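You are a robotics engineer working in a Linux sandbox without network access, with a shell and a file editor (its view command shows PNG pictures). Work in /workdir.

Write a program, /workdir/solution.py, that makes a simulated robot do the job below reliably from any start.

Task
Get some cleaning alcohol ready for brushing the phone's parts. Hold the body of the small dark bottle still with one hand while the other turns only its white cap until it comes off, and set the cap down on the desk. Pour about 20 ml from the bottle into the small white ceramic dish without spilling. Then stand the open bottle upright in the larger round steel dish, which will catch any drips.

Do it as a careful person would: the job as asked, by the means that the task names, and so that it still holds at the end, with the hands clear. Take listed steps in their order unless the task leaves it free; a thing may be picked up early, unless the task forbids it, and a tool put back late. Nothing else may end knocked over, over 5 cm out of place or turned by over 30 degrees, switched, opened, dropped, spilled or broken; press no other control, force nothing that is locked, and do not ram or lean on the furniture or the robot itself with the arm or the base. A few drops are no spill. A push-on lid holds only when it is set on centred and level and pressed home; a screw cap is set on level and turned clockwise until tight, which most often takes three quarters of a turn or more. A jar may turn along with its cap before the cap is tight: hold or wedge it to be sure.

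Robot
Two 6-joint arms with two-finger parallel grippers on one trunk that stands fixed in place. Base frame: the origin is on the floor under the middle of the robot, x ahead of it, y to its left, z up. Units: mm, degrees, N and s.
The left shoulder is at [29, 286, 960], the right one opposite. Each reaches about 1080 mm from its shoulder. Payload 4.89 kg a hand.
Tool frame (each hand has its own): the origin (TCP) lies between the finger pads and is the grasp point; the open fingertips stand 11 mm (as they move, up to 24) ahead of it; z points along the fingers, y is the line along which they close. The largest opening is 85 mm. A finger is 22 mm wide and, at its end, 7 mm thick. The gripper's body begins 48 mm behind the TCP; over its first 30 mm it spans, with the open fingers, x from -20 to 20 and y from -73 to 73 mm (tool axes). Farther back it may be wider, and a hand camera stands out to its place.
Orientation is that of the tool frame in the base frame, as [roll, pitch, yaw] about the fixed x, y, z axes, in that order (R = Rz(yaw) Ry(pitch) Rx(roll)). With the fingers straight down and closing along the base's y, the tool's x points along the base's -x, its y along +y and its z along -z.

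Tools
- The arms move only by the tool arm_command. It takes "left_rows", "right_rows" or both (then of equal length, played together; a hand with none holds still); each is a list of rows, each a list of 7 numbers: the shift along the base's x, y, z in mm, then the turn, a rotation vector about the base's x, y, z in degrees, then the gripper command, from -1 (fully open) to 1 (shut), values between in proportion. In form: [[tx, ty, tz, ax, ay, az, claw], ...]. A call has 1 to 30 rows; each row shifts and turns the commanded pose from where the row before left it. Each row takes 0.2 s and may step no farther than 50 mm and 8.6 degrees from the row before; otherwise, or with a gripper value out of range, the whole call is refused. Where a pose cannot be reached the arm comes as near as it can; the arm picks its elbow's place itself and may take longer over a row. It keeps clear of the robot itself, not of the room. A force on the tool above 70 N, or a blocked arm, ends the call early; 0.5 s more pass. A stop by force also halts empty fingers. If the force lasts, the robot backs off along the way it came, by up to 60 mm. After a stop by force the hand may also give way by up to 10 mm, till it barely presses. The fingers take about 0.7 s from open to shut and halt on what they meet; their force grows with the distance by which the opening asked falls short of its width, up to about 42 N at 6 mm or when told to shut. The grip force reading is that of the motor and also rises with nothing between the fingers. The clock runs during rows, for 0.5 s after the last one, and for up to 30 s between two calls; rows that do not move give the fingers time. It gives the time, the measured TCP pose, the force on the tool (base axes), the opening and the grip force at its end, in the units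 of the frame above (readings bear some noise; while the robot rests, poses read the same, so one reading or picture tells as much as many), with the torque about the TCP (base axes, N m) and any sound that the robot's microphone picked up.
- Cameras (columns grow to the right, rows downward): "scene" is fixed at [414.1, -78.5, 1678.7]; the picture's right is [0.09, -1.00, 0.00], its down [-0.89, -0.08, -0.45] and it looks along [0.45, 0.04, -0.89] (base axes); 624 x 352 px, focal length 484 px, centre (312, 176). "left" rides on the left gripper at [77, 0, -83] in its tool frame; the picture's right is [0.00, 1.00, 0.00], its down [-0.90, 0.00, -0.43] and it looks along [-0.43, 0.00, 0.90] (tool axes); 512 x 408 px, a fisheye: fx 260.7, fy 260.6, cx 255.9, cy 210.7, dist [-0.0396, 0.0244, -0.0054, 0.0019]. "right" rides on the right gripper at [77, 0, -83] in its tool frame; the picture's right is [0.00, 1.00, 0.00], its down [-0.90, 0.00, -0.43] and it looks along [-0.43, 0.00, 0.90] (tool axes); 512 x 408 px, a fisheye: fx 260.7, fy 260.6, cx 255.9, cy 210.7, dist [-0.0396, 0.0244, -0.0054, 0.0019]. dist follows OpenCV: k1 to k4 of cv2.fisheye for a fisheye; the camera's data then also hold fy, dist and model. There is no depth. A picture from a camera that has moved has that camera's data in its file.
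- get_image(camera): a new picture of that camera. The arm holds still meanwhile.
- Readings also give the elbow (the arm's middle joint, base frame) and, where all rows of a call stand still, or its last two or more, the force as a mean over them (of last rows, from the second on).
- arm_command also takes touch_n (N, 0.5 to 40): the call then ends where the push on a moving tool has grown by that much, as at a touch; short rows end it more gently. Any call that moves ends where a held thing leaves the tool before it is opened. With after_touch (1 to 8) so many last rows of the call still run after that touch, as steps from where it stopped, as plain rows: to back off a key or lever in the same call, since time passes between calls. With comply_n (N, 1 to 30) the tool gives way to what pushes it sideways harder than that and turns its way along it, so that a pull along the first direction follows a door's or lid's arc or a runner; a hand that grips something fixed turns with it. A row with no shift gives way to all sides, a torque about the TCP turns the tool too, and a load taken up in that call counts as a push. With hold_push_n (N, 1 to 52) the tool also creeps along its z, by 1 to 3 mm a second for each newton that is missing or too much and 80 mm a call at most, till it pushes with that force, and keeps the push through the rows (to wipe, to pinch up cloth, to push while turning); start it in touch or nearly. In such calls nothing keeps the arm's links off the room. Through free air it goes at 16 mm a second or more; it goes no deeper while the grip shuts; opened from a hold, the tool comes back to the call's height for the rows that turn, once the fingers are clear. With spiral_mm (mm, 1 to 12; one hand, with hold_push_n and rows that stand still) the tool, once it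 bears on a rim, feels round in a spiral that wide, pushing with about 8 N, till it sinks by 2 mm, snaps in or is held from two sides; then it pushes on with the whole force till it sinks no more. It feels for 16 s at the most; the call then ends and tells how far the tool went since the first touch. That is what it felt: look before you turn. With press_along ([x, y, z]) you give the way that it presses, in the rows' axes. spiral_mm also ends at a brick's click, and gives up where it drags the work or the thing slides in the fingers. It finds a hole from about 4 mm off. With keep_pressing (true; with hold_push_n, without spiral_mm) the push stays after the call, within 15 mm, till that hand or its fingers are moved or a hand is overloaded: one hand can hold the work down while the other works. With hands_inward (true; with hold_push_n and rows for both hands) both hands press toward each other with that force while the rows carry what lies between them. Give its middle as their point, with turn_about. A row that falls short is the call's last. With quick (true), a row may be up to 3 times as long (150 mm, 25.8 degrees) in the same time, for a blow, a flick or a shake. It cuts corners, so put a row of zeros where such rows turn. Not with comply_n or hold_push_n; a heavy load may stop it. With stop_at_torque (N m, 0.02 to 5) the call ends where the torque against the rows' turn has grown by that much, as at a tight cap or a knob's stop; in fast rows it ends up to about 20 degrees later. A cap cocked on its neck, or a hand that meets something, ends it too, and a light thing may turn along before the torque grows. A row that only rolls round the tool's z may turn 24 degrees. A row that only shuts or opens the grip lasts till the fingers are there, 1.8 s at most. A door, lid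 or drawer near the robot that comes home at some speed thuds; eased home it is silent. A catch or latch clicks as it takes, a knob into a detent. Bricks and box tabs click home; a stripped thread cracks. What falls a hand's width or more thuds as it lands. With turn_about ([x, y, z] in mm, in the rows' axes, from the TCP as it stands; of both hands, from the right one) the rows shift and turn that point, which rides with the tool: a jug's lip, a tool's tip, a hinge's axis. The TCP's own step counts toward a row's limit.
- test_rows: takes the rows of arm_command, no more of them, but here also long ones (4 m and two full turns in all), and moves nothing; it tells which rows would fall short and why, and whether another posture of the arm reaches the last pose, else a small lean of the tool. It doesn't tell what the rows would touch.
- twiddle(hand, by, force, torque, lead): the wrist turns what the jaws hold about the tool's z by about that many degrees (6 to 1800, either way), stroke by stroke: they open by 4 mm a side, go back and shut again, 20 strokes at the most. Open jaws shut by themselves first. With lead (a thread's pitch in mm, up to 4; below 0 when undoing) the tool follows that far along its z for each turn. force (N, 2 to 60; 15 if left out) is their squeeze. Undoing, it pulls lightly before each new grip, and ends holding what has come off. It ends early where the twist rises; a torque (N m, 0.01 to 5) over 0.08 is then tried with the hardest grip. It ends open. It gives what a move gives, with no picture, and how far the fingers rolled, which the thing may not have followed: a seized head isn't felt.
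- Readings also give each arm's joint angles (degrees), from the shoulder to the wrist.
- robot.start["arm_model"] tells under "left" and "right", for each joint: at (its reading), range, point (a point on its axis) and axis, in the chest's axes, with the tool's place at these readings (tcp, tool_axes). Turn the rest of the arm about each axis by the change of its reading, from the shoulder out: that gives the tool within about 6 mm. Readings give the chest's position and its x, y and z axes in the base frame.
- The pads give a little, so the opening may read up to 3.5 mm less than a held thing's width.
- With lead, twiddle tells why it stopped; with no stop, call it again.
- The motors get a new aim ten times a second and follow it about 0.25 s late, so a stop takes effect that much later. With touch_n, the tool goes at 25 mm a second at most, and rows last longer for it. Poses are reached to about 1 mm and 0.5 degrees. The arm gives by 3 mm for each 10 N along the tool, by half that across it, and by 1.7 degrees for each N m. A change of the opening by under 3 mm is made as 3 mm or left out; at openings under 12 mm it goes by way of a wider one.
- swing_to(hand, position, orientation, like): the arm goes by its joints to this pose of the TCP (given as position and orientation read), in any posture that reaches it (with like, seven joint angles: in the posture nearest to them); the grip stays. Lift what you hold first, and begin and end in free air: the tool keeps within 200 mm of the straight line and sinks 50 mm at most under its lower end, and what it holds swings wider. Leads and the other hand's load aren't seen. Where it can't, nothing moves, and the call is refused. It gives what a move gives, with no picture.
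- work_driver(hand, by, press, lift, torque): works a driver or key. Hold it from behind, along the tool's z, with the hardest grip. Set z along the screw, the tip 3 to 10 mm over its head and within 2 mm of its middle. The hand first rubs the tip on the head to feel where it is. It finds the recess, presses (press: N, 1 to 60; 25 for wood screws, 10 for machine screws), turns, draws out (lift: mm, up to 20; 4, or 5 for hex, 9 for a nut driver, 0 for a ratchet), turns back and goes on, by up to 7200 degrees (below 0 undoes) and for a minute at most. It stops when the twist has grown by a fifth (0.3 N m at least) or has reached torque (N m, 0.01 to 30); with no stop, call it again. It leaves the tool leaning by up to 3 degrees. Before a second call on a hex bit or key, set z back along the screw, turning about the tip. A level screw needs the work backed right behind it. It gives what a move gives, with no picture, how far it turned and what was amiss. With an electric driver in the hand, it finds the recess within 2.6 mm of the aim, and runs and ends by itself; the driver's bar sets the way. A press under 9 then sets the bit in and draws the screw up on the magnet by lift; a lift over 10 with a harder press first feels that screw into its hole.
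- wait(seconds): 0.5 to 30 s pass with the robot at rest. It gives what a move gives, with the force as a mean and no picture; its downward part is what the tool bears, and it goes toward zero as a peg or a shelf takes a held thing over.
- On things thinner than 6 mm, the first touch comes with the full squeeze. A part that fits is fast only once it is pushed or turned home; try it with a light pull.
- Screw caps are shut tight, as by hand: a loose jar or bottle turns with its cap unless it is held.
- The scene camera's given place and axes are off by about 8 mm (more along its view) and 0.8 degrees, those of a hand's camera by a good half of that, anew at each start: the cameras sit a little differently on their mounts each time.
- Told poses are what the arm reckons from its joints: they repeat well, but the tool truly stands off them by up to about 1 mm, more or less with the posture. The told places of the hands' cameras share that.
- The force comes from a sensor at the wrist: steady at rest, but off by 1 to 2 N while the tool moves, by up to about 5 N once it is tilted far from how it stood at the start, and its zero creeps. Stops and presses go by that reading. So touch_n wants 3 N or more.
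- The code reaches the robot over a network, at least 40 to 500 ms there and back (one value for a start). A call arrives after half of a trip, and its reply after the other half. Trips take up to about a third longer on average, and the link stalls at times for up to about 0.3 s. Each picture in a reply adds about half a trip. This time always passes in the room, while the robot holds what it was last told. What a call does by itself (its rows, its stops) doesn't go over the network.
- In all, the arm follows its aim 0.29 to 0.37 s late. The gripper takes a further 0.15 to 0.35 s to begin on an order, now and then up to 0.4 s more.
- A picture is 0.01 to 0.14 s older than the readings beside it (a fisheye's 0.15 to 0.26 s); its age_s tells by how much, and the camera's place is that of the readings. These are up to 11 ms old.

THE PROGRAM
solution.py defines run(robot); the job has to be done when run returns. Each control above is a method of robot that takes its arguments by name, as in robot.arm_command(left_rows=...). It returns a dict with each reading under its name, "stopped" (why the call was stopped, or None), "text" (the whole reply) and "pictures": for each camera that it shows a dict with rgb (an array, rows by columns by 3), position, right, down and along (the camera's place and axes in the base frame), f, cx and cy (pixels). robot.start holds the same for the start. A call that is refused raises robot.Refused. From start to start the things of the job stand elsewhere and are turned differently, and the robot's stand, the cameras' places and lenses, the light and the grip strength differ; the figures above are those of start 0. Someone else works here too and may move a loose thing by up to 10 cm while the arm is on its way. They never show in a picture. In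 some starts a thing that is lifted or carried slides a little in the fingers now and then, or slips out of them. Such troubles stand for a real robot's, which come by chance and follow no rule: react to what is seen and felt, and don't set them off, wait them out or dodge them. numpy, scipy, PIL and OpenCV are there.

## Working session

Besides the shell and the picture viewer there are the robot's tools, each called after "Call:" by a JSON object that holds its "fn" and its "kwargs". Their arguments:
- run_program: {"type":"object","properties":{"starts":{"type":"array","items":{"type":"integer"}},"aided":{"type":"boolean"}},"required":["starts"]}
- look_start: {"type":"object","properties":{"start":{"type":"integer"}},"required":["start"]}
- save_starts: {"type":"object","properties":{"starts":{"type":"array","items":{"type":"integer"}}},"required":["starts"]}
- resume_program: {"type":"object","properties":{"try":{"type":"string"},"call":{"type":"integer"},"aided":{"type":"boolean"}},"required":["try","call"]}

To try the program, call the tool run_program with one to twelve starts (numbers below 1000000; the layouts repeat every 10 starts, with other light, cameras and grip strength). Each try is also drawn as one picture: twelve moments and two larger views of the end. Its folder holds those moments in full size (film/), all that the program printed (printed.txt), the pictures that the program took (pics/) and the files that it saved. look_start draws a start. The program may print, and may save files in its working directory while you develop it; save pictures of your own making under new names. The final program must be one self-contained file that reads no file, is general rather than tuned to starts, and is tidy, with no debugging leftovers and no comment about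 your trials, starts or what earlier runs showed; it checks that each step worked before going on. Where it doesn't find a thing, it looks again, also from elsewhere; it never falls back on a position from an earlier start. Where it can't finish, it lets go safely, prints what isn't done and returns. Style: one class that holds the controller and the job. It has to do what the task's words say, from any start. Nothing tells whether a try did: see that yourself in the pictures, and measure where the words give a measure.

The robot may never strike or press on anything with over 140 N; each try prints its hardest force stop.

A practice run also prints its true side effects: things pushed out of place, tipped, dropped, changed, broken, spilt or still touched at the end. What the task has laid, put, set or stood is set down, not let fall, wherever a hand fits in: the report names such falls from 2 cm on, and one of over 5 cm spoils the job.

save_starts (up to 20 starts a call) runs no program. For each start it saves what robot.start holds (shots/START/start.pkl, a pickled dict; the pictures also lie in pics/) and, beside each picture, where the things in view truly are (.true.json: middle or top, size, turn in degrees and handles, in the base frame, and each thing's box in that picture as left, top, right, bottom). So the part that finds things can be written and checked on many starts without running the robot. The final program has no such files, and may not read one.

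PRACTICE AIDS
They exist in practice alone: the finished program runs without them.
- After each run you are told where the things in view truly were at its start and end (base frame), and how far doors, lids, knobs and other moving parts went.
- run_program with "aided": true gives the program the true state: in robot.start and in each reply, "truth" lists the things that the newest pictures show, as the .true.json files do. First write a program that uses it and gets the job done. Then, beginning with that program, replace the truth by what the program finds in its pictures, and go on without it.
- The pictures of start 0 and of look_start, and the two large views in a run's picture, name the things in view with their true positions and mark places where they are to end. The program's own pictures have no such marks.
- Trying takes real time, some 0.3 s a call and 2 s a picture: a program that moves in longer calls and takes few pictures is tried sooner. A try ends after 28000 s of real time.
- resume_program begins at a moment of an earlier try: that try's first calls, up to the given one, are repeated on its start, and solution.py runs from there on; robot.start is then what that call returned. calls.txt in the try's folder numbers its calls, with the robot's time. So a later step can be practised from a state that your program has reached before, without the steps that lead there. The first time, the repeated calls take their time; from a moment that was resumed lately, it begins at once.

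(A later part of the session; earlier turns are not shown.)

```bash
cd /workdir; cat dev/vis.py; cat dev/wrap.py; cat dev/build.sh; cat dev/sm.sh
```

```text
"""Open the alcohol bottle, pour 20 ml into the ceramic dish, stand the bottle in the steel dish.

Lengths are in mm, angles in degrees, and places in the robot's base frame.
"""
import itertools

import cv2
import numpy as np
from scipy.ndimage import map_coordinates
from scipy.spatial.transform import Rotation

UP = np.array([0.0, 0.0, 1.0])
DESK_Z = 750.0
DESK_X = (640.0, 1030.0)            # the part of the desk that is searched
DESK_Y = (-540.0, 540.0)
MAP_STEP = 2.0
NUDGE_MM = 130.0                    # how far a thing is looked for round its last place

# The bottle, with heights from its foot.
BODY_R = 17.8
LABEL_Z = (4.6, 69.2)
COLLAR_R, COLLAR_Z = (9.0, 11.8), (94.1, 94.7)
MOUTH_R, MOUTH_Z = 9.0, 113.0
INNER_R = 16.3
ML_PER_MM = np.pi * INNER_R ** 2 / 1000
LEVELS = np.arange(4, 64, 0.2)
# The tilt at which the liquid stops running out, for each level that is then left in the upright bottle.
SPILL_CURVE = ((4, 100.0), (14.4, 93.0), (24.4, 89.0), (30, 87.6), (40.5, 85.1), (64, 79.0))
CAP_R, CAP_Z = 12.0, (97.5, 115.7)

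# Radius and height of the things as they stand on the desk.
SIZES = {'bottle': (BODY_R, CAP_Z[1]), 'cap': (CAP_R, 18.0), 'ceramic': (39.5, 28.2), 'steel': (74.0, 41.0)}
STEEL_FLOOR = 14.0
# The round edges of the dishes: radius, height, the part that shows (from the far side round to either hand),
# what the picture does across it going outward, and its weight.
DISH_EDGES = {'ceramic': ((39.5, 28.2, (110, 180), 'darker', 0.2), (39.5, 28.2, (70, 180), 'yellower', 0.2),
                          (36, 28.6, (0, 180), 'lighter', 0.3), (27, 10, (0, 70), 'darker', 0.22),
                          (34, 10, (120, 180), 'darker', 0.08)),
              'steel': ((74, 41, (0, 180), 'either', 0.4), (72, 37, (0, 70), 'lighter', 0.15),
                        (63, 14, (0, 60), 'either', 0.15), (62, 8, (80, 180), 'darker', 0.22),
                        (66, 1, (120, 180), 'lighter', 0.08))}

OPEN_MM = 85.0
GRIP_Z, GRIP_PITCH = 58.0, 10.0     # where the fingers take the bottle, and how far they point down
# Edges of an open finger pad (tool axes): from, to, the way to the lighter side, and the number of samples.
PAD_EDGES = (((-7, 42.4, 9.4), (7, 42.4, 9.4), (0, -1, 0), 6),
             ((-10.8, 42.4, -20), (-10.8, 42.4, 5), (0, -1, 0), 7),
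             ((10.8, 44, -25), (10.8, 44, 3), (0, 1, 0), 9),
             ((10.8, 49.1, -25), (10.8, 49.1, -8), (0, -1, 0), 6),
             ((10.8, 45, -27.7), (10.8, 48, -27.7), (0, 0, 1), 5))

# The arms.
HANDS = ('left', 'right')
OTHER = {'left': 'right', 'right': 'left'}
SIDE = {'left': -1, 'right': 1}
JOINTS = {'side': [0, 10, 0, 100, 0, -90, 0], 'top': [10, 10, 0, 90, 100, 90, 10]}
SIDE_REACH = 1025.0                 # from the arm's first axis, for a grasp from the side
TOP_REACH, LEAN_REACH = 868.0, 945.0    # the same from above, on an upright and on a leaning bottle
WRIST_Z = 366.0                     # from the bottle's foot to the wrist of the hand on its cap
CLEAR_Z = DESK_Z + 175
OUTLOOKS = (((600, -300, 980), 0, 35), ((620, -30, 980), 20, 35), ((700, 110, 990), 35, 40),
            ((720, -200, 960), -10, 45), ((700, -400, 990), 0, 40), ((760, -40, 1000), 15, 55))

# The job.
ATTEMPTS = 5
SURE = {'bottle': 0.58, 'ceramic': 0.41, 'steel': 0.45}         # the match that finds a thing
LIKELY = {'bottle': 0.47, 'ceramic': 0.3, 'steel': 0.43}       # the match that confirms its known place
HALF_HIDDEN = 0.3                                               # the same for the bottle between the fingers
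HOLD = np.array([0.0, 0.0, -1.0, GRIP_PITCH])
HOLD_LEEWAY = np.array([9.0, 4.0, 9.0, 8.0])
SLIP = np.array([3.0, 3.0, 3.0, 1.5])
APPROACH = ((125, 55, 25), (50, 9, 10), (0, 0, 3))      # how far back and up the hand stops, and the leeway there
CARRY_Z, LEG_MM = 14.0, 90.0
CAP_GRIP_Z, CAP_HEADING = 123.0, 150.0
POUR_WAY, POUR_HEADING, POUR_START = np.array([0.0, -1.0, 0.0]), -32.0, 120.0
LIP_SHORT, LIP_Z = 12.0, 49.0
POUR_ML, POUR_LEEWAY = 20.0, 2.2
GAUGE_TILTS, LEVEL_SURE, RUN_OFF_S = (25, 40), 0.014, 8.0
STOW_START, STOW_SHORT = 140.0, 10.0


# ---------------------------------------------------------------- geometry

def unit(v):
    return v / np.maximum(np.linalg.norm(v, axis=-1, keepdims=True), 1e-9)


def turn(axis, degrees):
    return Rotation.from_rotvec(np.multiply(axis, degrees), degrees=True).as_matrix()


def rotation_between(start, end):
    return Rotation.from_matrix(end @ start.T).as_rotvec(degrees=True)


def spokes(degrees):
    """Level unit vectors in these directions."""
    a = np.radians(degrees)
    return np.stack([np.cos(a), np.sin(a), np.zeros_like(a)], -1)


def bearing(v):
    return np.degrees(np.arctan2(v[..., 1], v[..., 0]))


def span(a, b):
    """Distance as seen from above."""
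    return np.linalg.norm(a[..., :2] - b[..., :2], axis=-1)


def on_desk(xy):
    xy = np.asarray(xy, float)[..., :2]
    return np.concatenate([xy, np.full_like(xy[..., :1], DESK_Z)], -1)


def desk_grid(step):
    return on_desk(np.stack(np.meshgrid(np.arange(*DESK_X, step), np.arange(*DESK_Y, step), indexing='ij'), -1))


def tool_axes(heading, pitch):
    """The tool frame that points along a heading, pitched down, with the camera on top."""
    return turn(UP, heading) @ turn([0, 1, 0], pitch) @ np.array([[0, 0, 1], [0, -1, 0], [1, 0, 0]], float)


REST_AXES = {'side': tool_axes(0, 35), 'top': tool_axes(180, 90)}


def climb(score, start, steps, rounds=4):
    """Maximise a score that takes rows of parameters, on a stencil that shrinks round by round."""
    stencil = np.array(list(itertools.product((0, -1, 1, -2, 2), repeat=len(start))), float)
    best, steps = np.asarray(start, float), np.asarray(steps, float)
    for _ in range(rounds):
        for _ in range(3):
            values = score(best + stencil * steps)
            pick = stencil[values.argmax()]
            best = best + pick * steps
            if np.abs(pick).max() < 2:
                break
        steps = steps / 2
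    return best, float(values.max())


# ---------------------------------------------------------------- pictures

def make_view(picture, tcp, axes):
    """A hand camera's picture with the layers that the fits use; 'eye' is the camera's place."""
    rgb = np.log(cv2.GaussianBlur(picture['rgb'].astype(np.float32), (0, 0), 0.7) + 10)
    tint = cv2.GaussianBlur((rgb[..., 1] + rgb[..., 2]) / 2 - rgb[..., 0], (0, 0), 0.6)
    return dict(picture, grey=rgb.mean(2), tint=tint, clear=np.ones_like(tint), tcp=tcp, tool=axes,
                eye=np.array(picture['position'], float),
                axes=np.array([picture['right'], picture['down'], picture['along']], float))


def project(view, points):
    q = (points - view['eye']) @ view['axes'].T
    radial = np.maximum(np.hypot(q[..., 0], q[..., 1]), 1e-9)
    angle = np.arctan2(radial, q[..., 2])
    scale = angle * np.polyval([*view['dist'][::-1], 1.0], angle ** 2) / radial
    return q[..., :2] * scale[..., None] * [view['f'], view['fy']] + [view['cx'], view['cy']]


def sample(layer, uv):
    return map_coordinates(layer, [uv[..., 1], uv[..., 0]], order=1, cval=0.0)


def step_across(view, layer, points, towards, pixels):
    """How much a layer rises across each point, going in the picture as `towards` goes in the room."""
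    uv = project(view, points)
    gap = pixels * unit(project(view, points + 0.2 * towards) - uv)
    return sample(view[layer], uv + gap) - sample(view[layer], uv - gap), sample(view['clear'], uv)


def blank_out(view, mask, points):
    cv2.fillConvexPoly(mask, cv2.convexHull(np.round(project(view, points)).astype(np.int32)), 0)


def clear_mask(view, opening):
    """1 where the picture shows the room, 0 on the hand's own fingers and outside the lens."""
    rows, columns = np.indices(view['grey'].shape)
    mask = (np.hypot(columns - view['cx'], rows - view['cy']) < 278).astype(np.float32)
    mask[:3], mask[-3:], mask[:, :3], mask[:, -3:] = 0, 0, 0, 0
    half, tip = opening / 2, 10 + 13 * np.sqrt(max(0.0, 1 - opening / OPEN_MM))
    prisms = [(20, [(-40, -68), (40, -68), (-40, -100), (40, -100)]), (0, [(-30, -46), (30, -46), (0, -90)])]
    for s in (1, -1):
        prisms += [(11.5, [(s * half, tip), (s * (half + 8), tip), (s * half, tip - 40), (s * (half + 15), tip - 40)]),
                   (20, [(s * (half + 2), tip - 41), (s * (half + 12), tip - 38), (s * 9, -88), (s * 19, -88)]),
                   (13, [(s * (half + 8), tip - 38), (s * (half + 30), tip - 39), (s * 70, -85), (s * 20, -85)])]
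    for width, outline in prisms:
        corners = np.array([(x, y, z) for x in (width, -12) for y, z in outline])
        blank_out(view, mask, view['tcp'] + corners @ view['tool'].T)
    return mask


def mount_error(views):
    """How far a hand's camera sits from its told place (tool axes), from the edges of the open pads."""
    points, lighter = [], []
    for start, end, normal, count in PAD_EDGES:
        for mirror in ((1, 1, 1), (1, -1, 1)):
            points += list(np.linspace(start, end, count) * mirror)
            lighter += [np.multiply(normal, mirror)] * count
    last = views[-1]
    view = dict(last, eye=np.zeros(3), axes=last['axes'] @ last['tool'], grey=np.mean([v['grey'] for v in views], 0))
    points = np.array(points) - (last['position'] - last['tcp']) @ last['tool']

    def score(errors, pixels=1.2):
        rise, _ = step_across(view, 'grey', points - errors[:, None], np.array(lighter), pixels)
        return np.tanh(rise / 0.6).mean(-1)

    rough = np.array(list(itertools.product(np.arange(-16, 16.1, 1.25), repeat=3)))
    return climb(score, rough[score(rough, 2.0).argmax()], [0.6] * 3)


# ---------------------------------------------------------------- the bottle

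def bottle_likeness(view, feet):
    """How much each place looks like a dark upright cylinder with something light on top."""
    ahead = unit(on_desk(view['eye']) - feet)[..., None, :]
    across = np.cross(UP, ahead)
    heights = np.array([12.0, 24, 36, 48, 60])[:, None] * UP
    feet = feet[..., None, :]
    top = project(view, feet + CAP_Z[0] * UP)

    def grey(points):
        return sample(view['grey'], project(view, points))

    strips = [grey(feet + heights + across * s + ahead * a) for s, a in ((-10, 14), (0, BODY_R), (10, 14))]
    inside = np.max(strips, 0)
    sides = sum(np.clip(grey(feet + heights + across * s) - inside, -0.3, 0.5).mean(-1) for s in (-23, 23))
    body = inside.mean(-1)
    below = np.clip(grey(feet + ahead * (BODY_R + 4))[..., 0] - inside[..., 0], -0.3, 0.4)
    above = np.clip(sample(view['grey'], top)[..., 0] - body, -0.3, 0.4)
    even = np.clip(np.std(np.concatenate(strips, -1), -1), 0, 0.5)
    corners = [feet + across * s + UP * z for s in (-23, 23) for z in (0, 60)]
    seen = np.min([sample(view['clear'], project(view, p))[..., 0] for p in corners], 0) > 0.9
    return (sides + below + above) / 1.8 - even, seen


def bottle_match(view, feet, tops, capped, pixels):
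    """Edge agreement of bottles with these feet and unit axes."""
    feet, tops = feet[:, None], tops[:, None]
    to_eye = view['eye'] - feet
    level = to_eye - (to_eye * tops).sum(-1, keepdims=True) * tops
    front = unit(level)
    across = np.cross(tops, front)

    def arc(degrees):
        a = np.radians(degrees)[..., None]
        return front * np.cos(a) + across * np.sin(a)

    def flanks(radius, heights):
        graze = np.degrees(np.arccos(np.minimum(radius / np.linalg.norm(level, axis=-1), 1)))
        return [(radius * arc(s * graze) + heights[:, None] * tops, arc(s * graze)) for s in (1, -1)]

    near, wide = arc(np.linspace(-50, 50, 9)), arc(np.linspace(-65, 65, 13))
    signed = [(BODY_R * near + LABEL_Z[0] * tops, -tops), (BODY_R * wide + LABEL_Z[1] * tops, tops),
              *flanks(BODY_R, np.linspace(9, 63, 7))]
    unsigned = []
    if capped:
        signed.append((CAP_R * wide + CAP_Z[1] * tops, tops))
        unsigned = [(-CAP_R * near + CAP_Z[1] * tops, tops), *flanks(CAP_R, np.linspace(100, 113, 5))]
    else:
        signed += [(COLLAR_R[1] * wide + COLLAR_Z[0] * tops, tops),
                   *[(COLLAR_R[0] * side + COLLAR_Z[1] * tops, side) for side in (near, -wide)]]
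    total = weight = 0
    for i, (points, lighter) in enumerate(signed + unsigned):
        rise, clear = step_across(view, 'grey', feet + points, lighter, pixels)
        total = total + (np.tanh((rise if i < len(signed) else np.abs(rise)) / 0.3) * clear).sum(-1)
        weight = weight + 0.3 * points.shape[1] + 0.7 * clear.sum(-1)
    return total / weight


def fit_standing_bottle(view, guess, capped):
    def score(places, pixels=1.3):
        return bottle_match(view, on_desk(places) + raised, np.tile(UP, (len(places), 1)), capped, pixels)

    raised = guess - on_desk(guess)
    rough, _ = climb(lambda places: score(places, 2.5), guess[:2], [2, 2], 2)
    place, quality = climb(score, rough, [1, 1])
    return on_desk(place) + raised, quality


def held_pose(holds):
    """A held bottle's foot and axis in tool axes, from its shift (x, y, z) and its lean about the tool's y."""
    lean = np.radians(holds[..., 3])
    tops = np.stack([np.cos(lean), np.zeros_like(lean), -np.sin(lean)], -1)
    return holds[..., :3] - GRIP_Z * tops, tops


def fit_held_bottle(view, hold, capped):
    """How the bottle sits in the fingers now, given how it sat before."""
    def score(holds, pixels=1.3):
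        feet, tops = held_pose(holds)
        match = bottle_match(view, view['tcp'] + feet @ view['tool'].T, tops @ view['tool'].T, capped, pixels)
        return match - 0.002 * np.abs(holds - hold).sum(-1)

    rough = np.array(list(itertools.product(np.arange(-27, 12, 1.5), hold[1:2], np.arange(-15, 15.1, 1.5),
                                            hold[3] + np.arange(-21, 22, 3.0))))
    starts = hold, rough[score(rough, 2.5).argmax()]
    return max((climb(score, start, [0.7, 0.4, 0.7, 1.0], 3) for start in starts), key=lambda fit: fit[1])


def level_edges(view, foot, top):
    """For each of LEVELS, how strong an edge the liquid's surface makes if it crosses the bottle's axis there.

    The camera looks in over the label, and the liquid tints the far wall blue.
    """
    away = foot - view['eye']
    far = unit(away - (away @ top) * top)
    a = np.radians(np.linspace(-60, 60, 41))[:, None]
    wall = INNER_R * (far * np.cos(a) + np.cross(top, far) * np.sin(a))
    heights = LEVELS[:, None] - wall[:, 2] / top[2]
    points = foot + wall + heights[..., None] * top
    sight = view['eye'] - points
    crossing = wall + sight * ((LABEL_Z[1] - heights) / (sight @ top))[..., None]
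    crossing -= (crossing @ top)[..., None] * top
    seen = (np.linalg.norm(crossing, axis=-1) < INNER_R - 1) & (heights > 4) & (heights < 60)
    rise, _ = step_across(view, 'tint', points, -top, 2.0)
    return (rise * seen).sum(1) / np.maximum(seen.sum(1), 12)


def spill_tilt(level):
    return float(np.interp(level, *zip(*SPILL_CURVE)))


# ---------------------------------------------------------------- the dishes

def rim_likeness(view, dish, step):
    """For each place of the desk grid, how well the picture's edges there run round this dish's rim."""
    radius, height = SIZES[dish]
    uv = project(view, desk_grid(step) + height * UP)
    clear = cv2.erode(sample(view['clear'], uv), np.ones((3, 3)))
    grey = cv2.GaussianBlur(sample(view['grey'], uv), (0, 0), 0.6)
    slope = (cv2.Sobel(grey, cv2.CV_32F, 0, 1) + 1j * cv2.Sobel(grey, cv2.CV_32F, 1, 0)) / 8
    doubled = slope ** 2 / (np.abs(slope) ** 2 + 0.015 ** 2) * clear
    ticks = np.arange(-int(radius / step) - 3, int(radius / step) + 4) * step
    offset = ticks[:, None] + 1j * ticks[None, :]
    ring = np.exp(-((np.abs(offset) - radius) / 2.0) ** 2)
    ring /= ring.sum()
    radial = np.exp(2j * np.angle(offset)) * ring

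    def spread(layer, kernel):
        return cv2.filter2D(np.float32(layer), -1, np.float32(kernel), borderType=cv2.BORDER_CONSTANT)

    share = spread(clear, ring)
    agreement = spread(doubled.real, radial.real) + spread(doubled.imag, radial.imag)
    likeness = agreement / np.maximum(share, 0.8)
    if dish == 'ceramic':       # there is nothing dark in it
        disc = np.abs(offset) < radius - 3
        dark = clear * (grey < np.percentile(grey[clear > 0.5], 90) - 0.75)
        likeness -= 2 * spread(dark, disc / disc.sum())
    return likeness, share > 0.45


def fit_dish(view, dish, guess):
    """The middle of a dish's foot, from its round edges."""
    def score(places, pixels=1.3):
        total = 0
        for radius, height, part, change, weight in DISH_EDGES[dish]:
            angles = np.arange(part[0] + 4, part[1], 8.0)
            outward = spokes(bearing(guess - view['eye']) + np.concatenate([angles, -angles]))
            layer, scale = ('tint', 0.04) if change == 'yellower' else ('grey', 0.15)
            rise, clear = step_across(view, layer, on_desk(places)[:, None] + radius * outward + height * UP,
                                      outward, pixels)
            rise = {'lighter': rise, 'either': np.abs(rise)}.get(change, -rise)
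            total += weight * (np.tanh(rise / scale) * clear).sum(-1) / (0.4 * len(outward) + 0.6 * clear.sum(-1))
        return total

    rough, _ = climb(lambda places: score(places, 2.5), guess[:2], [2, 2], 1)
    place, quality = climb(score, rough, [1, 1])
    return on_desk(place), quality


def fit_thing(thing, view, guess, capped):
    return fit_standing_bottle(view, guess, capped) if thing == 'bottle' else fit_dish(view, thing, guess)


def locate(thing, views, capped, near=None):
    """The likeliest place of a thing in these views, and how well it matches there (0 to 1)."""
    step = 3.0 if thing == 'bottle' else 1.5
    grid = desk_grid(step)
    allowed = np.ones(grid.shape[:2], bool) if near is None else span(grid, near) < NUDGE_MM
    grid = grid[allowed]
    maps = [bottle_likeness(view, grid) if thing == 'bottle' else [m[allowed] for m in rim_likeness(view, thing, step)]
            for view in views]
    likeness, seen = (np.array(layers) for layers in zip(*maps))
    score = (likeness * seen).sum(0) / np.maximum(seen.sum(0), min(len(views), 1.3))
    best = None, 0.0
    for _ in range(5):
        if not len(grid) or score.max() < 0.15:
            break
        peak = score.argmax()
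        guess = grid[peak]
        witnesses = sorted(itertools.compress(views, seen[:, peak]), key=lambda view: span(view['eye'], guess))
        fits = [fit_thing(thing, view, guess, capped) for view in witnesses]
        quality = (np.mean([q for _, q in fits]) + score[peak]) / 2
        if quality > best[1]:
            best = fits[0][0], quality
        score[span(grid, guess) < 10] = 0
    return best


# ---------------------------------------------------------------- the desk

def free_room(views, places):
    """For each place of the desk grid, how far it is from the desk's edge and from anything but bare cloth."""
    grid = desk_grid(MAP_STEP)
    middle = np.mean(list(places.values()), 0)
    bare, rows = np.zeros(grid.shape[:2], bool), []
    for view in views:
        uv = project(view, grid)
        seen = (sample(view['clear'], uv) > 0.9) & (span(grid, view['eye']) < 560)
        grey, tint = sample(view['grey'], uv), sample(view['tint'], uv)
        cloth = seen & (np.abs(grid[..., 0] - middle[0] - 20) < 40)
        if cloth.sum() > 500:
            bare |= seen & (grey > np.percentile(grey[cloth], 65) - 0.55) & (tint < np.median(tint[cloth]) + 0.1)
            rows.append(np.ma.array(grey[3:] - grey[:-3], mask=~(seen[3:] & seen[:-3])))
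    rise = np.ma.median(np.ma.hstack(rows), axis=1).filled(0)
    xs = grid[2:-1, 0, 0]
    front = min(place[0] for place in places.values())
    drops = xs[(rise > 0.06) & (xs < front)]
    edge = drops.max() if len(drops) else front - BODY_R
    for thing, place in places.items():
        bare |= span(grid, place) < SIZES[thing][0] + 25
    bare &= grid[..., 0] > edge
    return cv2.distanceTransform(np.pad(bare, 1).astype(np.uint8), cv2.DIST_L2, 5)[1:-1, 1:-1] * MAP_STEP


# ================= DEV WRAPPER =================
import pickle as _pk, sys as _sys, traceback as _tb
np.set_printoptions(precision=1, suppress=True, linewidth=200)
_log = None
def L(*a):
    print(*a, file=_log); _log.flush()
_loc, _fh = locate, fit_held_bottle
def locate(thing, views, capped, near=None):
    r = _loc(thing, views, capped, near); T = Dev.me.true(thing)
    L('   locate', thing, len(views), r[0] if r[0] is None else r[0][:2], f'{r[1]:.2f}', '' if T is None or r[0] is None else f'err {(r[0]-T)[:2]}')
    return r
def fit_held_bottle(view, hold, capped):
    r = _fh(view, hold, capped); t = Dev.me.truth.get('alcohol bottle'); f, top = held_pose(r[0])
    L('   held', r[0], f'{r[1]:.2f}', f"tilt {np.degrees(np.arccos(min(1,(view['tool']@top)[2]))):.1f}", '' if not t else f"err {view['tcp']+view['tool']@(f+56.5*top)-t['centre']} true tilt {t.get('tilt')}")
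    return r
_ft = fit_thing
def fit_thing(thing, view, guess, capped):
    r = _ft(thing, view, guess, capped); T = Dev.me.true(thing)
    if _sys._getframe(1).f_code.co_name not in ('locate', '<listcomp>'): L('   fit', thing, r[0][:2], f'{r[1]:.2f}', '' if T is None else f'err {(r[0]-T)[:2]}')
    return r
_le, _fr = level_edges, fit_dish
def level_edges(view, foot, top):
    e = _le(view, foot, top); k = e.argmax(); o = np.where(np.abs(LEVELS - LEVELS[k]) > 6, e, 0)
    L(f'   LEVEL {LEVELS[k]:.1f} {e[k]:.3f} second {LEVELS[o.argmax()]:.1f} {o.max():.3f} tilt {np.degrees(np.arccos(top[2])):.1f}'); return e
def fit_dish(view, dish, guess):
    r = _fr(view, dish, guess); T = Dev.me.true(dish)
    if _sys._getframe(1).f_code.co_name == 'steady': L('   rim', r[0][:2], f'{r[1]:.2f}', '' if T is None else f'err {(r[0]-T)[:2]}')
    return r
ATTEMPTS = 4
class Dev(Job):
    def __init__(s, robot):
        Dev.me = s; s.truth = {}; s.n = 0; s.tag = ''; s.calls = 0; s.up(robot.start)
        class R:
            Refused = robot.Refused; start = robot.start
            def __getattr__(_, k):
                def f(**a):
                    s.calls += 1; r = getattr(robot, k)(**a); s.up(r); s.last = r; return r
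                return f
        super().__init__(R())
    def up(s, r):
        for t in r.get('truth') or []:
            o = s.truth.get(t['name']); s.truth[t['name']] = t
            if o and 'centre' in t and t['name'] not in (['alcohol bottle'] if getattr(s, 'holder', 0) else []) + (['bottle cap'] if 'cap' not in getattr(s, 'place', {}) else []) and np.linalg.norm(np.subtract(o['centre'], t['centre'])) > 4:
                L('MOVED', t['name'], o['centre'], t['centre'], 'call', s.calls, 't', r.get('time'))
    def true(s, thing):
        t = s.truth.get({'bottle': 'alcohol bottle', 'ceramic': 'small wash dish', 'steel': 'steel parts dish', 'cap': 'bottle cap'}[thing])
        return None if t is None else on_desk(t['centre'])
    def call(s, control, **a):
        r = super().call(control, **a)
        if control != 'wait' or r:
            h = a.get('hand') or ('left' if 'left_rows' in a else 'right'); n = s.now
            L(f"#{s.calls} t{n['time']:.0f} {_sys._getframe(2).f_code.co_name}/{_sys._getframe(3).f_code.co_name} {control[:5]} {h[0]}", np.array(n[h+'_position']), np.array(n[h+'_orientation']), 'F', np.array(n[h+'_force']), 'o', n[h+'_opening'], n[h+'_grip_force'], 'q', np.round(n[h+'_joint angles']).astype(int), r or '', n.get('sound') or n.get('sounds') or '')
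            if r or control == 'twiddle': L('      TEXT', ' '.join(x for x in n['text'].split('\n') if not x.startswith(('left_', 'right_', 'time', 'chest')))[:500])
        return r
    def look(s, hand):
        v = super().look(hand); s.n += 1; tag = s.tag or _sys._getframe(3 if _sys._getframe(2).f_code.co_name == 'check_grip' else 2).f_code.co_name
        keep = {k: x for k, x in v.items() if k not in ('grey', 'tint', 'clear')}
        _pk.dump(dict(view=keep, pictures={hand: keep}, hand=hand, opening=s.now[hand+'_opening'], truth=dict(s.truth), place=dict(s.place), hold=s.hold, holder=s.holder, capped=s.capped, mount=s.mount[hand], time=s.now['time'], calls=s.calls), open(f'v{s.n:03d}_{hand[0]}_{tag}.pkl', 'wb'))
        L(f' look v{s.n:03d} {hand} {tag} mount', s.mount[hand]); return v
    def run_off(s, level, goal):
        L(f'RUNOFF so far {s.poured:.1f} level {level:.1f} goal {goal:.1f} tilt {spill_tilt(goal):.1f}'); super().run_off(level, goal)
    def dash(s, level):
        L(f'DASH so far {s.poured:.1f} level {level:.1f}'); super().dash(level)
    def let_go(s):
        L('LET GO', _tb.format_exc(limit=-3)); super().let_go()
def run(robot):
    global _log
    _log = open('log.txt', 'w')
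    try: Dev(robot).run(); L('END poured', Dev.me.poured, 'full', Dev.me.full_level, 't', Dev.me.now['time'], 'calls', Dev.me.calls)
    except Exception: print('CRASH', _tb.format_exc(limit=-2))
#!/bin/bash
# build.sh [wrap.py xN.py ...]  -> ../solution.py
cd /workdir/dev; cat vis.py job.py "$@" > ../solution.py; python3 -m py_compile ../solution.py && echo built
#!/bin/bash
# summary of a batch: sm.sh 014
for d in /workdir/runs/$1_*; do echo "== $(basename $d) $(grep -E '^END' $d/log.txt | awk '{printf "poured %.1f full %.1f t %s calls %s",$3,$5,$7,$9}')"; grep -E '^(RUNOFF|DASH|MOVED|RuntimeError|Refused)' $d/log.txt | cut -c1-130 | sed 's/^/    /'; done
```

```bash
cd /workdir/runs; ls | tail -30; grep -n -E 'RUNOFF|LEVEL|held|rim|DASH|LET|Runtime|END' 015_start68/log.txt | cut -c1-200 | tail -60; cat 015_start68/printed.txt
```

```text
012_start43
012_start47
012_start48
013_start44
013_start45
013_start46
013_start49
013_start51
014_start50
014_start52
014_start53
014_start54
014_start55
014_start56
014_start57
014_start58
014_start59
014_start61
015_start60
015_start62
015_start63
015_start64
015_start65
015_start66
015_start67
015_start68
015_start69
015_start70
015_start71
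015_start72
23:   held [-1.   0.2 -0.7 10.8] 0.61 tilt 0.5 
26:   held [-1.   0.2 -0.7 10.8] 0.63 tilt 0.5 
29:#28 t61 open_bottle/attempt twidd l [770.8  89.6 880.9] [179.7   0.2 -40. ] F [-0.3  0.  -0.3] o 23.2 43.4 q [ 15  46   0  64 109  90 155] it has come off its thread and is still held 
30:      TEXT fingers rolled: -350.0 strokes: 3 stopped: it has come off its thread and is still held
43:   held [-1.3  0.1  0.2 11. ] 0.69 tilt 0.4 
48:   held [-1.2 -0.1  0.  10.8] 0.73 tilt 0.4 
54:   held [-1.6 -0.4  1.2 11.5] 0.74 tilt 0.6 
58:   held [-0.5 -0.4 -0.4 10.5] 0.61 tilt 25.6 
59:   LEVEL 39.4 0.053 second 52.0 0.004 tilt 25.6
62:   held [-0.7 -0.4 -0.2 10.2] 0.51 tilt 40.4 
63:   LEVEL 39.2 0.035 second 46.0 0.003 tilt 40.4
64:RUNOFF so far 0.0 level 39.4 goal 15.4 tilt 92.6
67:   held [-0.5 -1.2 -0.7 10.5] 0.43 tilt 80.1 
68:   rim [ 816.1 -170.4] 0.62 
71:   held [ 1.9 -0.6  1.6 20.8] 0.30 tilt 87.1 
73:LET GO Traceback (most recent call last):
81:    raise RuntimeError('the bottle has slid too far in the fingers')
82:RuntimeError: the bottle has slid too far in the fingers
86:   held [-1.1 -0.1  0.3 11.2] 0.63 tilt 9.1 
89:   held [-1.1  0.1 -0.3 10.8] 0.68 tilt 0.3 
109:   held [-0.9 -0.3 -0.1 11.2] 0.66 tilt 1.2 
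112:   held [-1.5 -0.6  1.1 11.5] 0.68 tilt 0.1 
116:   held [-1.4 -0.3  1.1 11.8] 0.73 tilt 0.3 
120:   held [-1.2 -0.8  0.  10.5] 0.59 tilt 25.7 
121:   LEVEL 60.2 0.004 second 47.6 0.003 tilt 25.7
124:   held [-0.9 -0.4 -0.1 10.5] 0.53 tilt 40.1 
125:   LEVEL 19.6 0.018 second 46.2 0.003 tilt 40.1
129:   held [-1.5  0.  -0.2 10.5] 0.67 tilt 0.1 
134:   held [-1.3  0.  -0.5 10.5] 0.66 tilt 0.1 
156:   held [ 0.7 -0.6 -0.7 10. ] 0.71 tilt 0.2 
159:   held [ 0.  -0.7 -1.3 10.2] 0.75 tilt 0.4 
163:   held [-1.9 -0.9 -5.3 12.2] 0.72 tilt 2.1 
169:   held [-3.7 -0.9 -7.8 14.2] 0.63 tilt 2.4 
175:   held [-3.4 -1.  -7.8 14.2] 0.67 tilt 0.4 
181:   held [-3.5 -0.7 -7.8 14. ] 0.72 tilt 0.2 
186:   held [-3.5 -1.  -7.9 14. ] 0.83 tilt 0.1 
191:   held [-3.5 -0.6 -7.8 14. ] 0.78 tilt 0.1 
202:END poured 29.54801722548246 full 39.400000000000034 t 247.4 calls 156
Trouble in pouring 20 ml into the ceramic dish: the bottle has slid too far in the fingers
About 30 ml are poured, and the bottle stands in the steel dish.
```

```bash
cd /workdir/runs; grep -n -A32 'twiddle\|twidd' 015_start69/log.txt | cut -c1-260 | head -60; cat 015_start69/printed.txt
```

```text
30:#29 t66 open_bottle/attempt twidd l [835.6  32.8 888.6] [-178.6   -2.8  -50.6] F [ 0.4 -0.1  0.7] o 23.6 43.1 q [ 18  57   0  43 103  90 147] it has come off its thread and is still held 
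31-      TEXT fingers rolled: -340.0 strokes: 3 stopped: it has come off its thread and is still held
32-#30 t68 move/unscrew arm_c l [833.9  34.2 923.3] [-178.6   -2.8  -50.6] F [0.2 0.  0.6] o 23.6 42.6 q [ 18  56   0  40  99  90 147]  
33-#31 t69 move/lay_cap arm_c l [833.9  34.2 923.1] [-178.6   -2.8  -50.6] F [-0.1  0.1  0.6] o 23.6 42.9 q [ 18  56   0  40  99  90 147]  
34-#32 t72 move/carry arm_c r [847.8 -60.7 829.1] [178.  -79.8  26.5] F [-0.9  1.   4.1] o 33.2 42.4 q [ 12  52   0  79  30 -78  -3]  
35- look v008 right carry mount [ 0.9  2.  -0.2]
36-   held [-7.3 -0.3 -2.7 12.8] 0.67 tilt 2.5 
37-   fit ceramic [ 779.  -215.4] 0.00 
38-   locate ceramic 1 [ 913.6 -255. ] 0.17 
39-   fit steel [815.8 234.4] 0.56 
40-#35 t75 move/carry arm_c r [ 848.7 -110.6  828.8] [178.8 -77.5  22.6] F [-1.3  0.9  3.9] o 33.2 42.8 q [  9  49   0  82  28 -78  -3]  
41- look v009 right carry mount [ 0.9  2.  -0.2]
42-   held [-7.5 -0.3 -2.4 12.5] 0.67 tilt 0.3 
43-   fit ceramic [ 779.  -215.4] 0.00 
44-   locate ceramic 1 [ 893.8 -254. ] 0.13 
45-#38 t79 move/lay_cap arm_c l [834.3  34.  790.7] [-178.7   -2.7  -50.6] F [0.4 0.1 0.7] o 0.0 31.0 q [ 18  62   0  48 113  90 147] stopped in row 5 (left hand): the held thing left the tool; the commanded pose is now the measured one 
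46-      TEXT left joints allow a turn about the tool's z of: [320.0, -20.0] stopped in row 5 (left hand): the held thing left the tool; the commanded pose is now the measured one
47-LET GO Traceback (most recent call last):
48-  File "solution.py", line 472, in attempt
49-    step()
50-    ~~~~^^
51-  File "solution.py", line 883, in lay_cap
52-    self.move('left', (spot + (CAP_GRIP_Z - CAP_Z[0] + 15) * UP, self.aim['left'][1]))
53-    ~~~~~~~~~^^^^^^^^^^^^^^^^^^^^^^^^^^^^^^^^^^^^^^^^^^^^^^^^^^^^^^^^^^^^^^^^^^^^^^^^^
54-  File "solution.py", line 527, in move
55-    raise RuntimeError(f'the {hand} hand was stopped: {stopped}')
56-RuntimeError: the left hand was stopped: stopped in row 5 (left hand): the held thing left the tool; the commanded pose is now the measured one
57-
58-#39 t80 move/lay_cap arm_c l [834.4  34.  790.6] [-178.6   -2.8  -50.6] F [-0.1  0.1  1.1] o 0.0 30.3 q [ 18  62   0  49 113  90 147]  
59-#40 t82 lay_cap/clear_left_hand arm_c l [834.4  34.  790.6] [-178.6   -2.8  -50.6] F [-0.1  0.1  0.8] o 40.0 0.1 q [ 18  62   0  49 113  90 147]  
60-#41 t87 move/travel arm_c l [ 589.   399.6 1019.6] [-179.9   -0.2 -179.8] F [ 0.  -0.2  0.3] o 40.0 0.0 q [-12   5   0 102 108  90 -12]  
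61-#42 t88 move/put_bottle_aside arm_c r [ 849.5 -110.2  828.6] [178.8 -77.5  22.7] F [-1.2  0.3  3.8] o 33.2 43.0 q [  9  50   0  82  28 -78  -3]  
62- look v010 right put_bottle_aside mount [ 0.9  2.  -0.2]
Trouble in setting the cap down: the left hand was stopped: stopped in row 5 (left hand): the held thing left the tool; the commanded pose is now the measured one
Not done: setting the cap down; it slipped from the fingers
About 20 ml are poured, and the bottle stands in the steel dish.
```

```bash
cd /workdir/runs; sed -n 54,130p 015_start68/log.txt | cut -c1-220; ls 015_start68; cat ../dev/d.py ../dev/mont.py ../dev/crop.py
```

```text
   held [-1.6 -0.4  1.2 11.5] 0.74 tilt 0.6 
   fit ceramic [ 817.1 -167.4] 0.54 
#46 t92 move/tip arm_c r [815.6 -71.6 826.4] [-138.2  -57.4  -72.1] F [-4.5 -0.8  2.1] o 34.0 43.7 q [  28   66    0   44  -17 -137   51]  
 look v012 right gauge mount [  0.7   0.8 -12.2]
   held [-0.5 -0.4 -0.4 10.5] 0.61 tilt 25.6 
   LEVEL 39.4 0.053 second 52.0 0.004 tilt 25.6
#50 t96 move/tip arm_c r [817.3 -84.6 820.5] [-131.3  -43.3  -77.8] F [-4.1 -0.8  2.4] o 34.0 44.1 q [  25   61    0   51  -15 -127   63]  
 look v013 right gauge mount [  0.7   0.8 -12.2]
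   held [-0.7 -0.4 -0.2 10.2] 0.51 tilt 40.4 
   LEVEL 39.2 0.035 second 46.0 0.003 tilt 40.4
RUNOFF so far 0.0 level 39.4 goal 15.4 tilt 92.6
#54 t102 move/tip arm_c r [ 816.9 -100.5  799. ] [-123.3   -4.1  -81.1] F [-4.1 -1.6  1.1] o 34.0 43.0 q [ 16  52   0  69  -2 -98  90]  
 look v014 right steady mount [  0.7   0.8 -12.2]
   held [-0.5 -1.2 -0.7 10.5] 0.43 tilt 80.1 
   rim [ 816.1 -170.4] 0.62 
#57 t109 move/tip arm_c r [ 817.1 -101.1  810.9] [-121.4    8.1  -80.9] F [-3.9 -1.5  0.4] o 34.0 43.8 q [ 13  50   0  73   2 -89  99]  
 look v015 right steady mount [  0.7   0.8 -12.2]
   held [ 1.9 -0.6  1.6 20.8] 0.30 tilt 87.1 
#60 t116 move/tip arm_c r [815.1 -46.2 822.8] [180.  -69.  -32.1] F [-4.6 -0.9  2.6] o 34.0 43.7 q [  31   78    0   22  -31 -146   35]  
LET GO Traceback (most recent call last):
  File "solution.py", line 938, in run_off
    while self.steady() and self.now['time'] < until:
          ~~~~~~~~~~~^^
  File "solution.py", line 927, in steady
    place, quality = fit_dish(self.check_grip(), 'ceramic', self.place['ceramic'])
                              ~~~~~~~~~~~~~~~^^
  File "solution.py", line 648, in check_grip
    raise RuntimeError('the bottle has slid too far in the fingers')
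RuntimeError: the bottle has slid too far in the fingers

#61 t119 move/put_bottle_aside arm_c r [816.1 -48.  822.3] [179.9 -69.6  26.1] F [-4.  -1.5  0.2] o 34.0 43.8 q [ 14  50   0  77  16 -78  -4]  
 look v016 right put_bottle_aside mount [  0.7   0.8 -12.2]
   held [-1.1 -0.1  0.3 11.2] 0.63 tilt 9.1 
#64 t122 move/stand_bottle arm_c r [807.3 -53.2 820.6] [179.2 -79.1  26.7] F [-4.5 -1.3 -0.2] o 34.0 43.7 q [ 13  49   0  86  33 -78  -3]  
 look v017 right stand_bottle mount [  0.7   0.8 -12.2]
   held [-1.1  0.1 -0.3 10.8] 0.68 tilt 0.3 
#67 t124 move/stand_bottle arm_c r [808.2 -52.5 818.4] [179.1 -79.5  26.8] F [-4.8 -1.1  0. ] o 34.0 43.1 q [ 13  49   0  86  34 -78  -2]  
#68 t126 lower/stand_bottle arm_c r [808.5 -52.5 808.5] [179.1 -79.6  26.8] F [-4.2 -1.4  1.2] o 34.0 43.8 q [ 13  50   0  86  35 -78  -2] stopped in row 6 (right hand): the force on the tool changed by as much as was as
      TEXT right joints allow a turn about the tool's z of: [170.0, -170.0] stopped in row 6 (right hand): the force on the tool changed by as much as was asked; the commanded pose now lies on the row's line, as far alon
#69 t128 release_bottle/stand_bottle arm_c r [808.5 -52.5 808.5] [179.1 -79.6  26.9] F [-4.5 -1.6  0.6] o 44.8 0.1 q [ 13  50   0  86  35 -78  -2]  
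#70 t130 release_bottle/stand_bottle arm_c r [808.5 -52.5 808.5] [179.1 -79.6  26.8] F [-4.5 -1.4  0.5] o 84.8 0.1 q [ 13  50   0  86  35 -78  -2]  
#71 t131 move/back_away arm_c r [711.  -99.8 845.4] [179.  -79.6  26.9] F [-4.5 -1.2  0.4] o 84.8 0.1 q [ 10  36   0 107  42 -75  -3]  
#72 t134 move/travel arm_c r [ 589.7 -399.6 1020.5] [-179.6  -55.    -0.2] F [-3.7 -1.8  1.2] o 84.8 0.1 q [-20   0   0 112 -15 -73 -12]  
#73 t136 grasp/take_bottle arm_c r [ 589.8 -399.7 1020.3] [-179.7  -55.    -0.2] F [-3.5 -1.6  1.7] o 84.8 0.0 q [-20   0   0 112 -15 -73 -12]  
#74 t138 move/travel arm_c r [ 697.  -106.5  863. ] [179.5 -80.   27. ] F [-5.  -1.3  0.5] o 84.8 0.0 q [ 10  33   0 110  42 -73  -3]  
 look v018 right take_bottle mount [  0.7   0.8 -12.2]
   fit bottle [806.9 -52. ] 0.68 
#77 t141 move/grasp arm_c r [763.2 -72.9 817. ] [179.5 -79.9  27. ] F [-4.6 -1.7 -0.2] o 84.8 0.1 q [ 12  45   0  96  40 -76  -3]  
 look v019 right take_bottle mount [  0.7   0.8 -12.2]
   fit bottle [807.3 -52.8] 0.70 
#80 t144 move/grasp arm_c r [808.5 -52.3 808. ] [179.6 -79.9  26.9] F [-5.  -1.6  0.2] o 84.8 0.0 q [ 13  50   0  86  36 -77  -2]  
 look v020 right take_bottle mount [  0.7   0.8 -12.2]
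   fit bottle [806.7 -53.6] 0.58 
#83 t147 grasp/take_bottle arm_c r [808.5 -52.3 807.9] [179.5 -79.9  27. ] F [-4.8 -1.8  0.1] o 34.0 44.1 q [ 13  50   0  86  36 -77  -2]  
 look v021 right grasp mount [  0.7   0.8 -12.2]
   held [-0.9 -0.3 -0.1 11.2] 0.66 tilt 1.2 
#86 t152 move/carry arm_c r [810.1 -51.5 822.7] [179.9 -78.6 -20. ] F [-5.  -1.1  2.2] o 34.0 44.2 q [  29   61    0   59   13 -138   13]  
 look v022 right carry mount [  0.7   0.8 -12.2]
   held [-1.5 -0.6  1.1 11.5] 0.68 tilt 0.1 
   fit ceramic [ 817.9 -168.1] 0.58 
#89 t155 move/carry arm_c r [818.1 -48.3 823.9] [179.9 -78.5 -17.1] F [-5.2 -0.5  2.2] o 34.0 43.7 q [  29   60    0   60   15 -135   12]  
 look v023 right carry mount [  0.7   0.8 -12.2]
   held [-1.4 -0.3  1.1 11.8] 0.73 tilt 0.3 
   fit ceramic [ 817.8 -168.5] 0.54 
#92 t159 move/tip arm_c r [817.3 -73.2 825.5] [-138.8  -57.2  -71.1] F [-4.2 -0.8  2.8] o 34.0 44.2 q [  27   66    0   44  -17 -136   51]  
 look v024 right gauge mount [  0.7   0.8 -12.2]
   held [-1.2 -0.8  0.  10.5] 0.59 tilt 25.7 
   LEVEL 60.2 0.004 second 47.6 0.003 tilt 25.7
#96 t164 move/tip arm_c r [818.3 -86.2 821.4] [-131.   -43.6  -77.5] F [-4.4 -1.2  2.1] o 34.0 44.0 q [  24   61    0   52  -14 -127   62]  
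 look v025 right gauge mount [  0.7   0.8 -12.2]
   held [-0.9 -0.4 -0.1 10.5] 0.53 tilt 40.1 
   LEVEL 19.6 0.018 second 46.2 0.003 tilt 40.1
#100 t170 move/tip arm_c r [818.5 -48.9 822.4] [-178.8  -79.5  -33.3] F [-4.7 -0.5  3. ] o 34.0 44.1 q [  31   72    0   38   -3 -152   20]  
#101 t174 move/carry arm_c r [819.1 -47.9 822.9] [-179.9  -79.4   26.4] F [-4.3 -1.7 -0.2] o 34.0 44.1 q [ 13  50   0  83  32 -77  -2]  
 look v026 right carry mount [  0.7   0.8 -12.2]
   held [-1.5  0.  -0.2 10.5] 0.67 tilt 0.1 
   fit ceramic [ 816.5 -168.2] 0.09 
calls.txt
film
film.png
log.txt
pics
printed.txt
solution.py
v001_r_attempt.pkl
v002_r_attempt.pkl
v003_r_take_bottle.pkl
v004_r_take_bottle.pkl
v005_r_take_bottle.pkl
v006_r_grasp.pkl
v007_r_unscrew.pkl
v008_l_attempt.pkl
v009_r_carry.pkl
v010_r_carry.pkl
v011_r_carry.pkl
v012_r_gauge.pkl
v013_r_gauge.pkl
v014_r_steady.pkl
v015_r_steady.pkl
v016_r_put_bottle_aside.pkl
v017_r_stand_bottle.pkl
v018_r_take_bottle.pkl
v019_r_take_bottle.pkl
v020_r_take_bottle.pkl
v021_r_grasp.pkl
v022_r_carry.pkl
v023_r_carry.pkl
v024_r_gauge.pkl
v025_r_gauge.pkl
v026_r_carry.pkl
v027_r_stand_bottle.pkl
v028_l_take_bottle.pkl
v029_l_take_bottle.pkl
v030_l_take_bottle.pkl
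v031_l_grasp.pkl
v032_l_carry.pkl
v033_l_carry.pkl
v034_l_carry.pkl
v035_l_carry.pkl
v036_l_carry.pkl
v037_l_carry.pkl
v038_l_stand_bottle.pkl
v039_l_attempt.pkl
from vis import *
import glob,pickle,time,sys
from cam import draw,tile
np.set_printoptions(precision=1,suppress=True,linewidth=170)
N={'bottle':'alcohol bottle','ceramic':'small wash dish','steel':'steel parts dish'}
def ld(f):
    if '*' in f: f=sorted(glob.glob(f))[0]
    r=pickle.load(open(f,'rb')); k=r['view']; v=make_view(k,k['tcp'],k['tool']); v['eye']=k['eye']; v['clear']=clear_mask(v,r['opening']); v['r']=r; v['file']=f; return v
def bp(v,hold):
    f,t=held_pose(np.array(hold,float)); return v['tcp']+v['tool']@f,v['tool']@t
def rings(v,foot,top,C):
    to=v['eye']-foot; fr=unit(to-(to@top)*top); ac=np.cross(top,fr); a=np.radians(np.arange(0,360,8))[:,None]; ring=fr*np.cos(a)+ac*np.sin(a)
    return [project(v,foot+r*ring+z*top) for r,z in C]
def truth(v,k): 
    t=v['r']['truth'].get(N[k]); return None if t is None else on_desk(t['centre'])
def ldm(f):
    v=ld(f); r=v['r']
    if r['holder']==r['hand']:
        foot,top=bp(v,r['hold']); ring=spokes(np.arange(0,360,30.0))@v['tool'][:,[1,2,0]].T
        for low,high,radius in ((0,85,BODY_R+1),(85,CAP_Z[1]+1,CAP_R+1)): blank_out(v,v['clear'],np.vstack([foot+z*top+radius*ring for z in (low,high)]))
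    return v
import sys,pickle,glob,cv2,numpy as np
def mont(files,out='/workdir/m.png',cols=3,scale=1.0):
    ims=[]
    for f in files:
        if f.endswith('pkl'): im=list(pickle.load(open(f,'rb'))['pictures'].values())[0]['rgb'][:,:,::-1]
        else: im=cv2.imread(f)
        c=np.zeros((408,512,3),np.uint8)
        if im.shape[1]>512: im=cv2.resize(im,(512,int(im.shape[0]*512/im.shape[1])),interpolation=cv2.INTER_AREA)
        c[:im.shape[0],:im.shape[1]]=im[:408]
        c=cv2.resize(c,None,fx=scale,fy=scale,interpolation=cv2.INTER_CUBIC if scale>1 else cv2.INTER_AREA)
        cv2.putText(c,f.split('/')[-1][:-4],(3,14),0,.5,(0,255,0),1); ims.append(c)
    while len(ims)%cols: ims.append(ims[0]*0)
    cv2.imwrite(out,np.vstack([np.hstack(ims[i:i+cols]) for i in range(0,len(ims),cols)]))
if __name__=='__main__': mont(sys.argv[3:],cols=int(sys.argv[1]),scale=float(sys.argv[2]))
import sys,pickle,cv2,numpy as np
def load(f):
    if f.endswith('pkl'): return list(pickle.load(open(f,'rb'))['pictures'].values())[0]['rgb'][:,:,::-1]
    return cv2.imread(f)
cols=int(sys.argv[1]); sc=float(sys.argv[2]); x0,y0,x1,y1=map(int,sys.argv[3].split(',')); g=float(sys.argv[4])
ims=[]
for f in sys.argv[5:]:
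    c=cv2.resize(load(f)[y0:y1,x0:x1],None,fx=sc,fy=sc,interpolation=cv2.INTER_CUBIC)
    c=(255*(c/255.)**g).astype(np.uint8)
    cv2.putText(c,f.split('/')[-1][:-4],(3,14),0,.5,(0,255,0),1); ims.append(c)
while len(ims)%cols: ims.append(ims[0]*0)
cv2.imwrite('/workdir/m.png',np.vstack([np.hstack(ims[i:i+cols]) for i in range(0,len(ims),cols)]))
```

```bash
cd /workdir/runs/015_start68; python3 ../../dev/crop.py 3 2 130,60,390,330 0.7 v012*.pkl v013*.pkl v014*.pkl v024*.pkl v025*.pkl v015*.pkl
```

```text
(no output)
```

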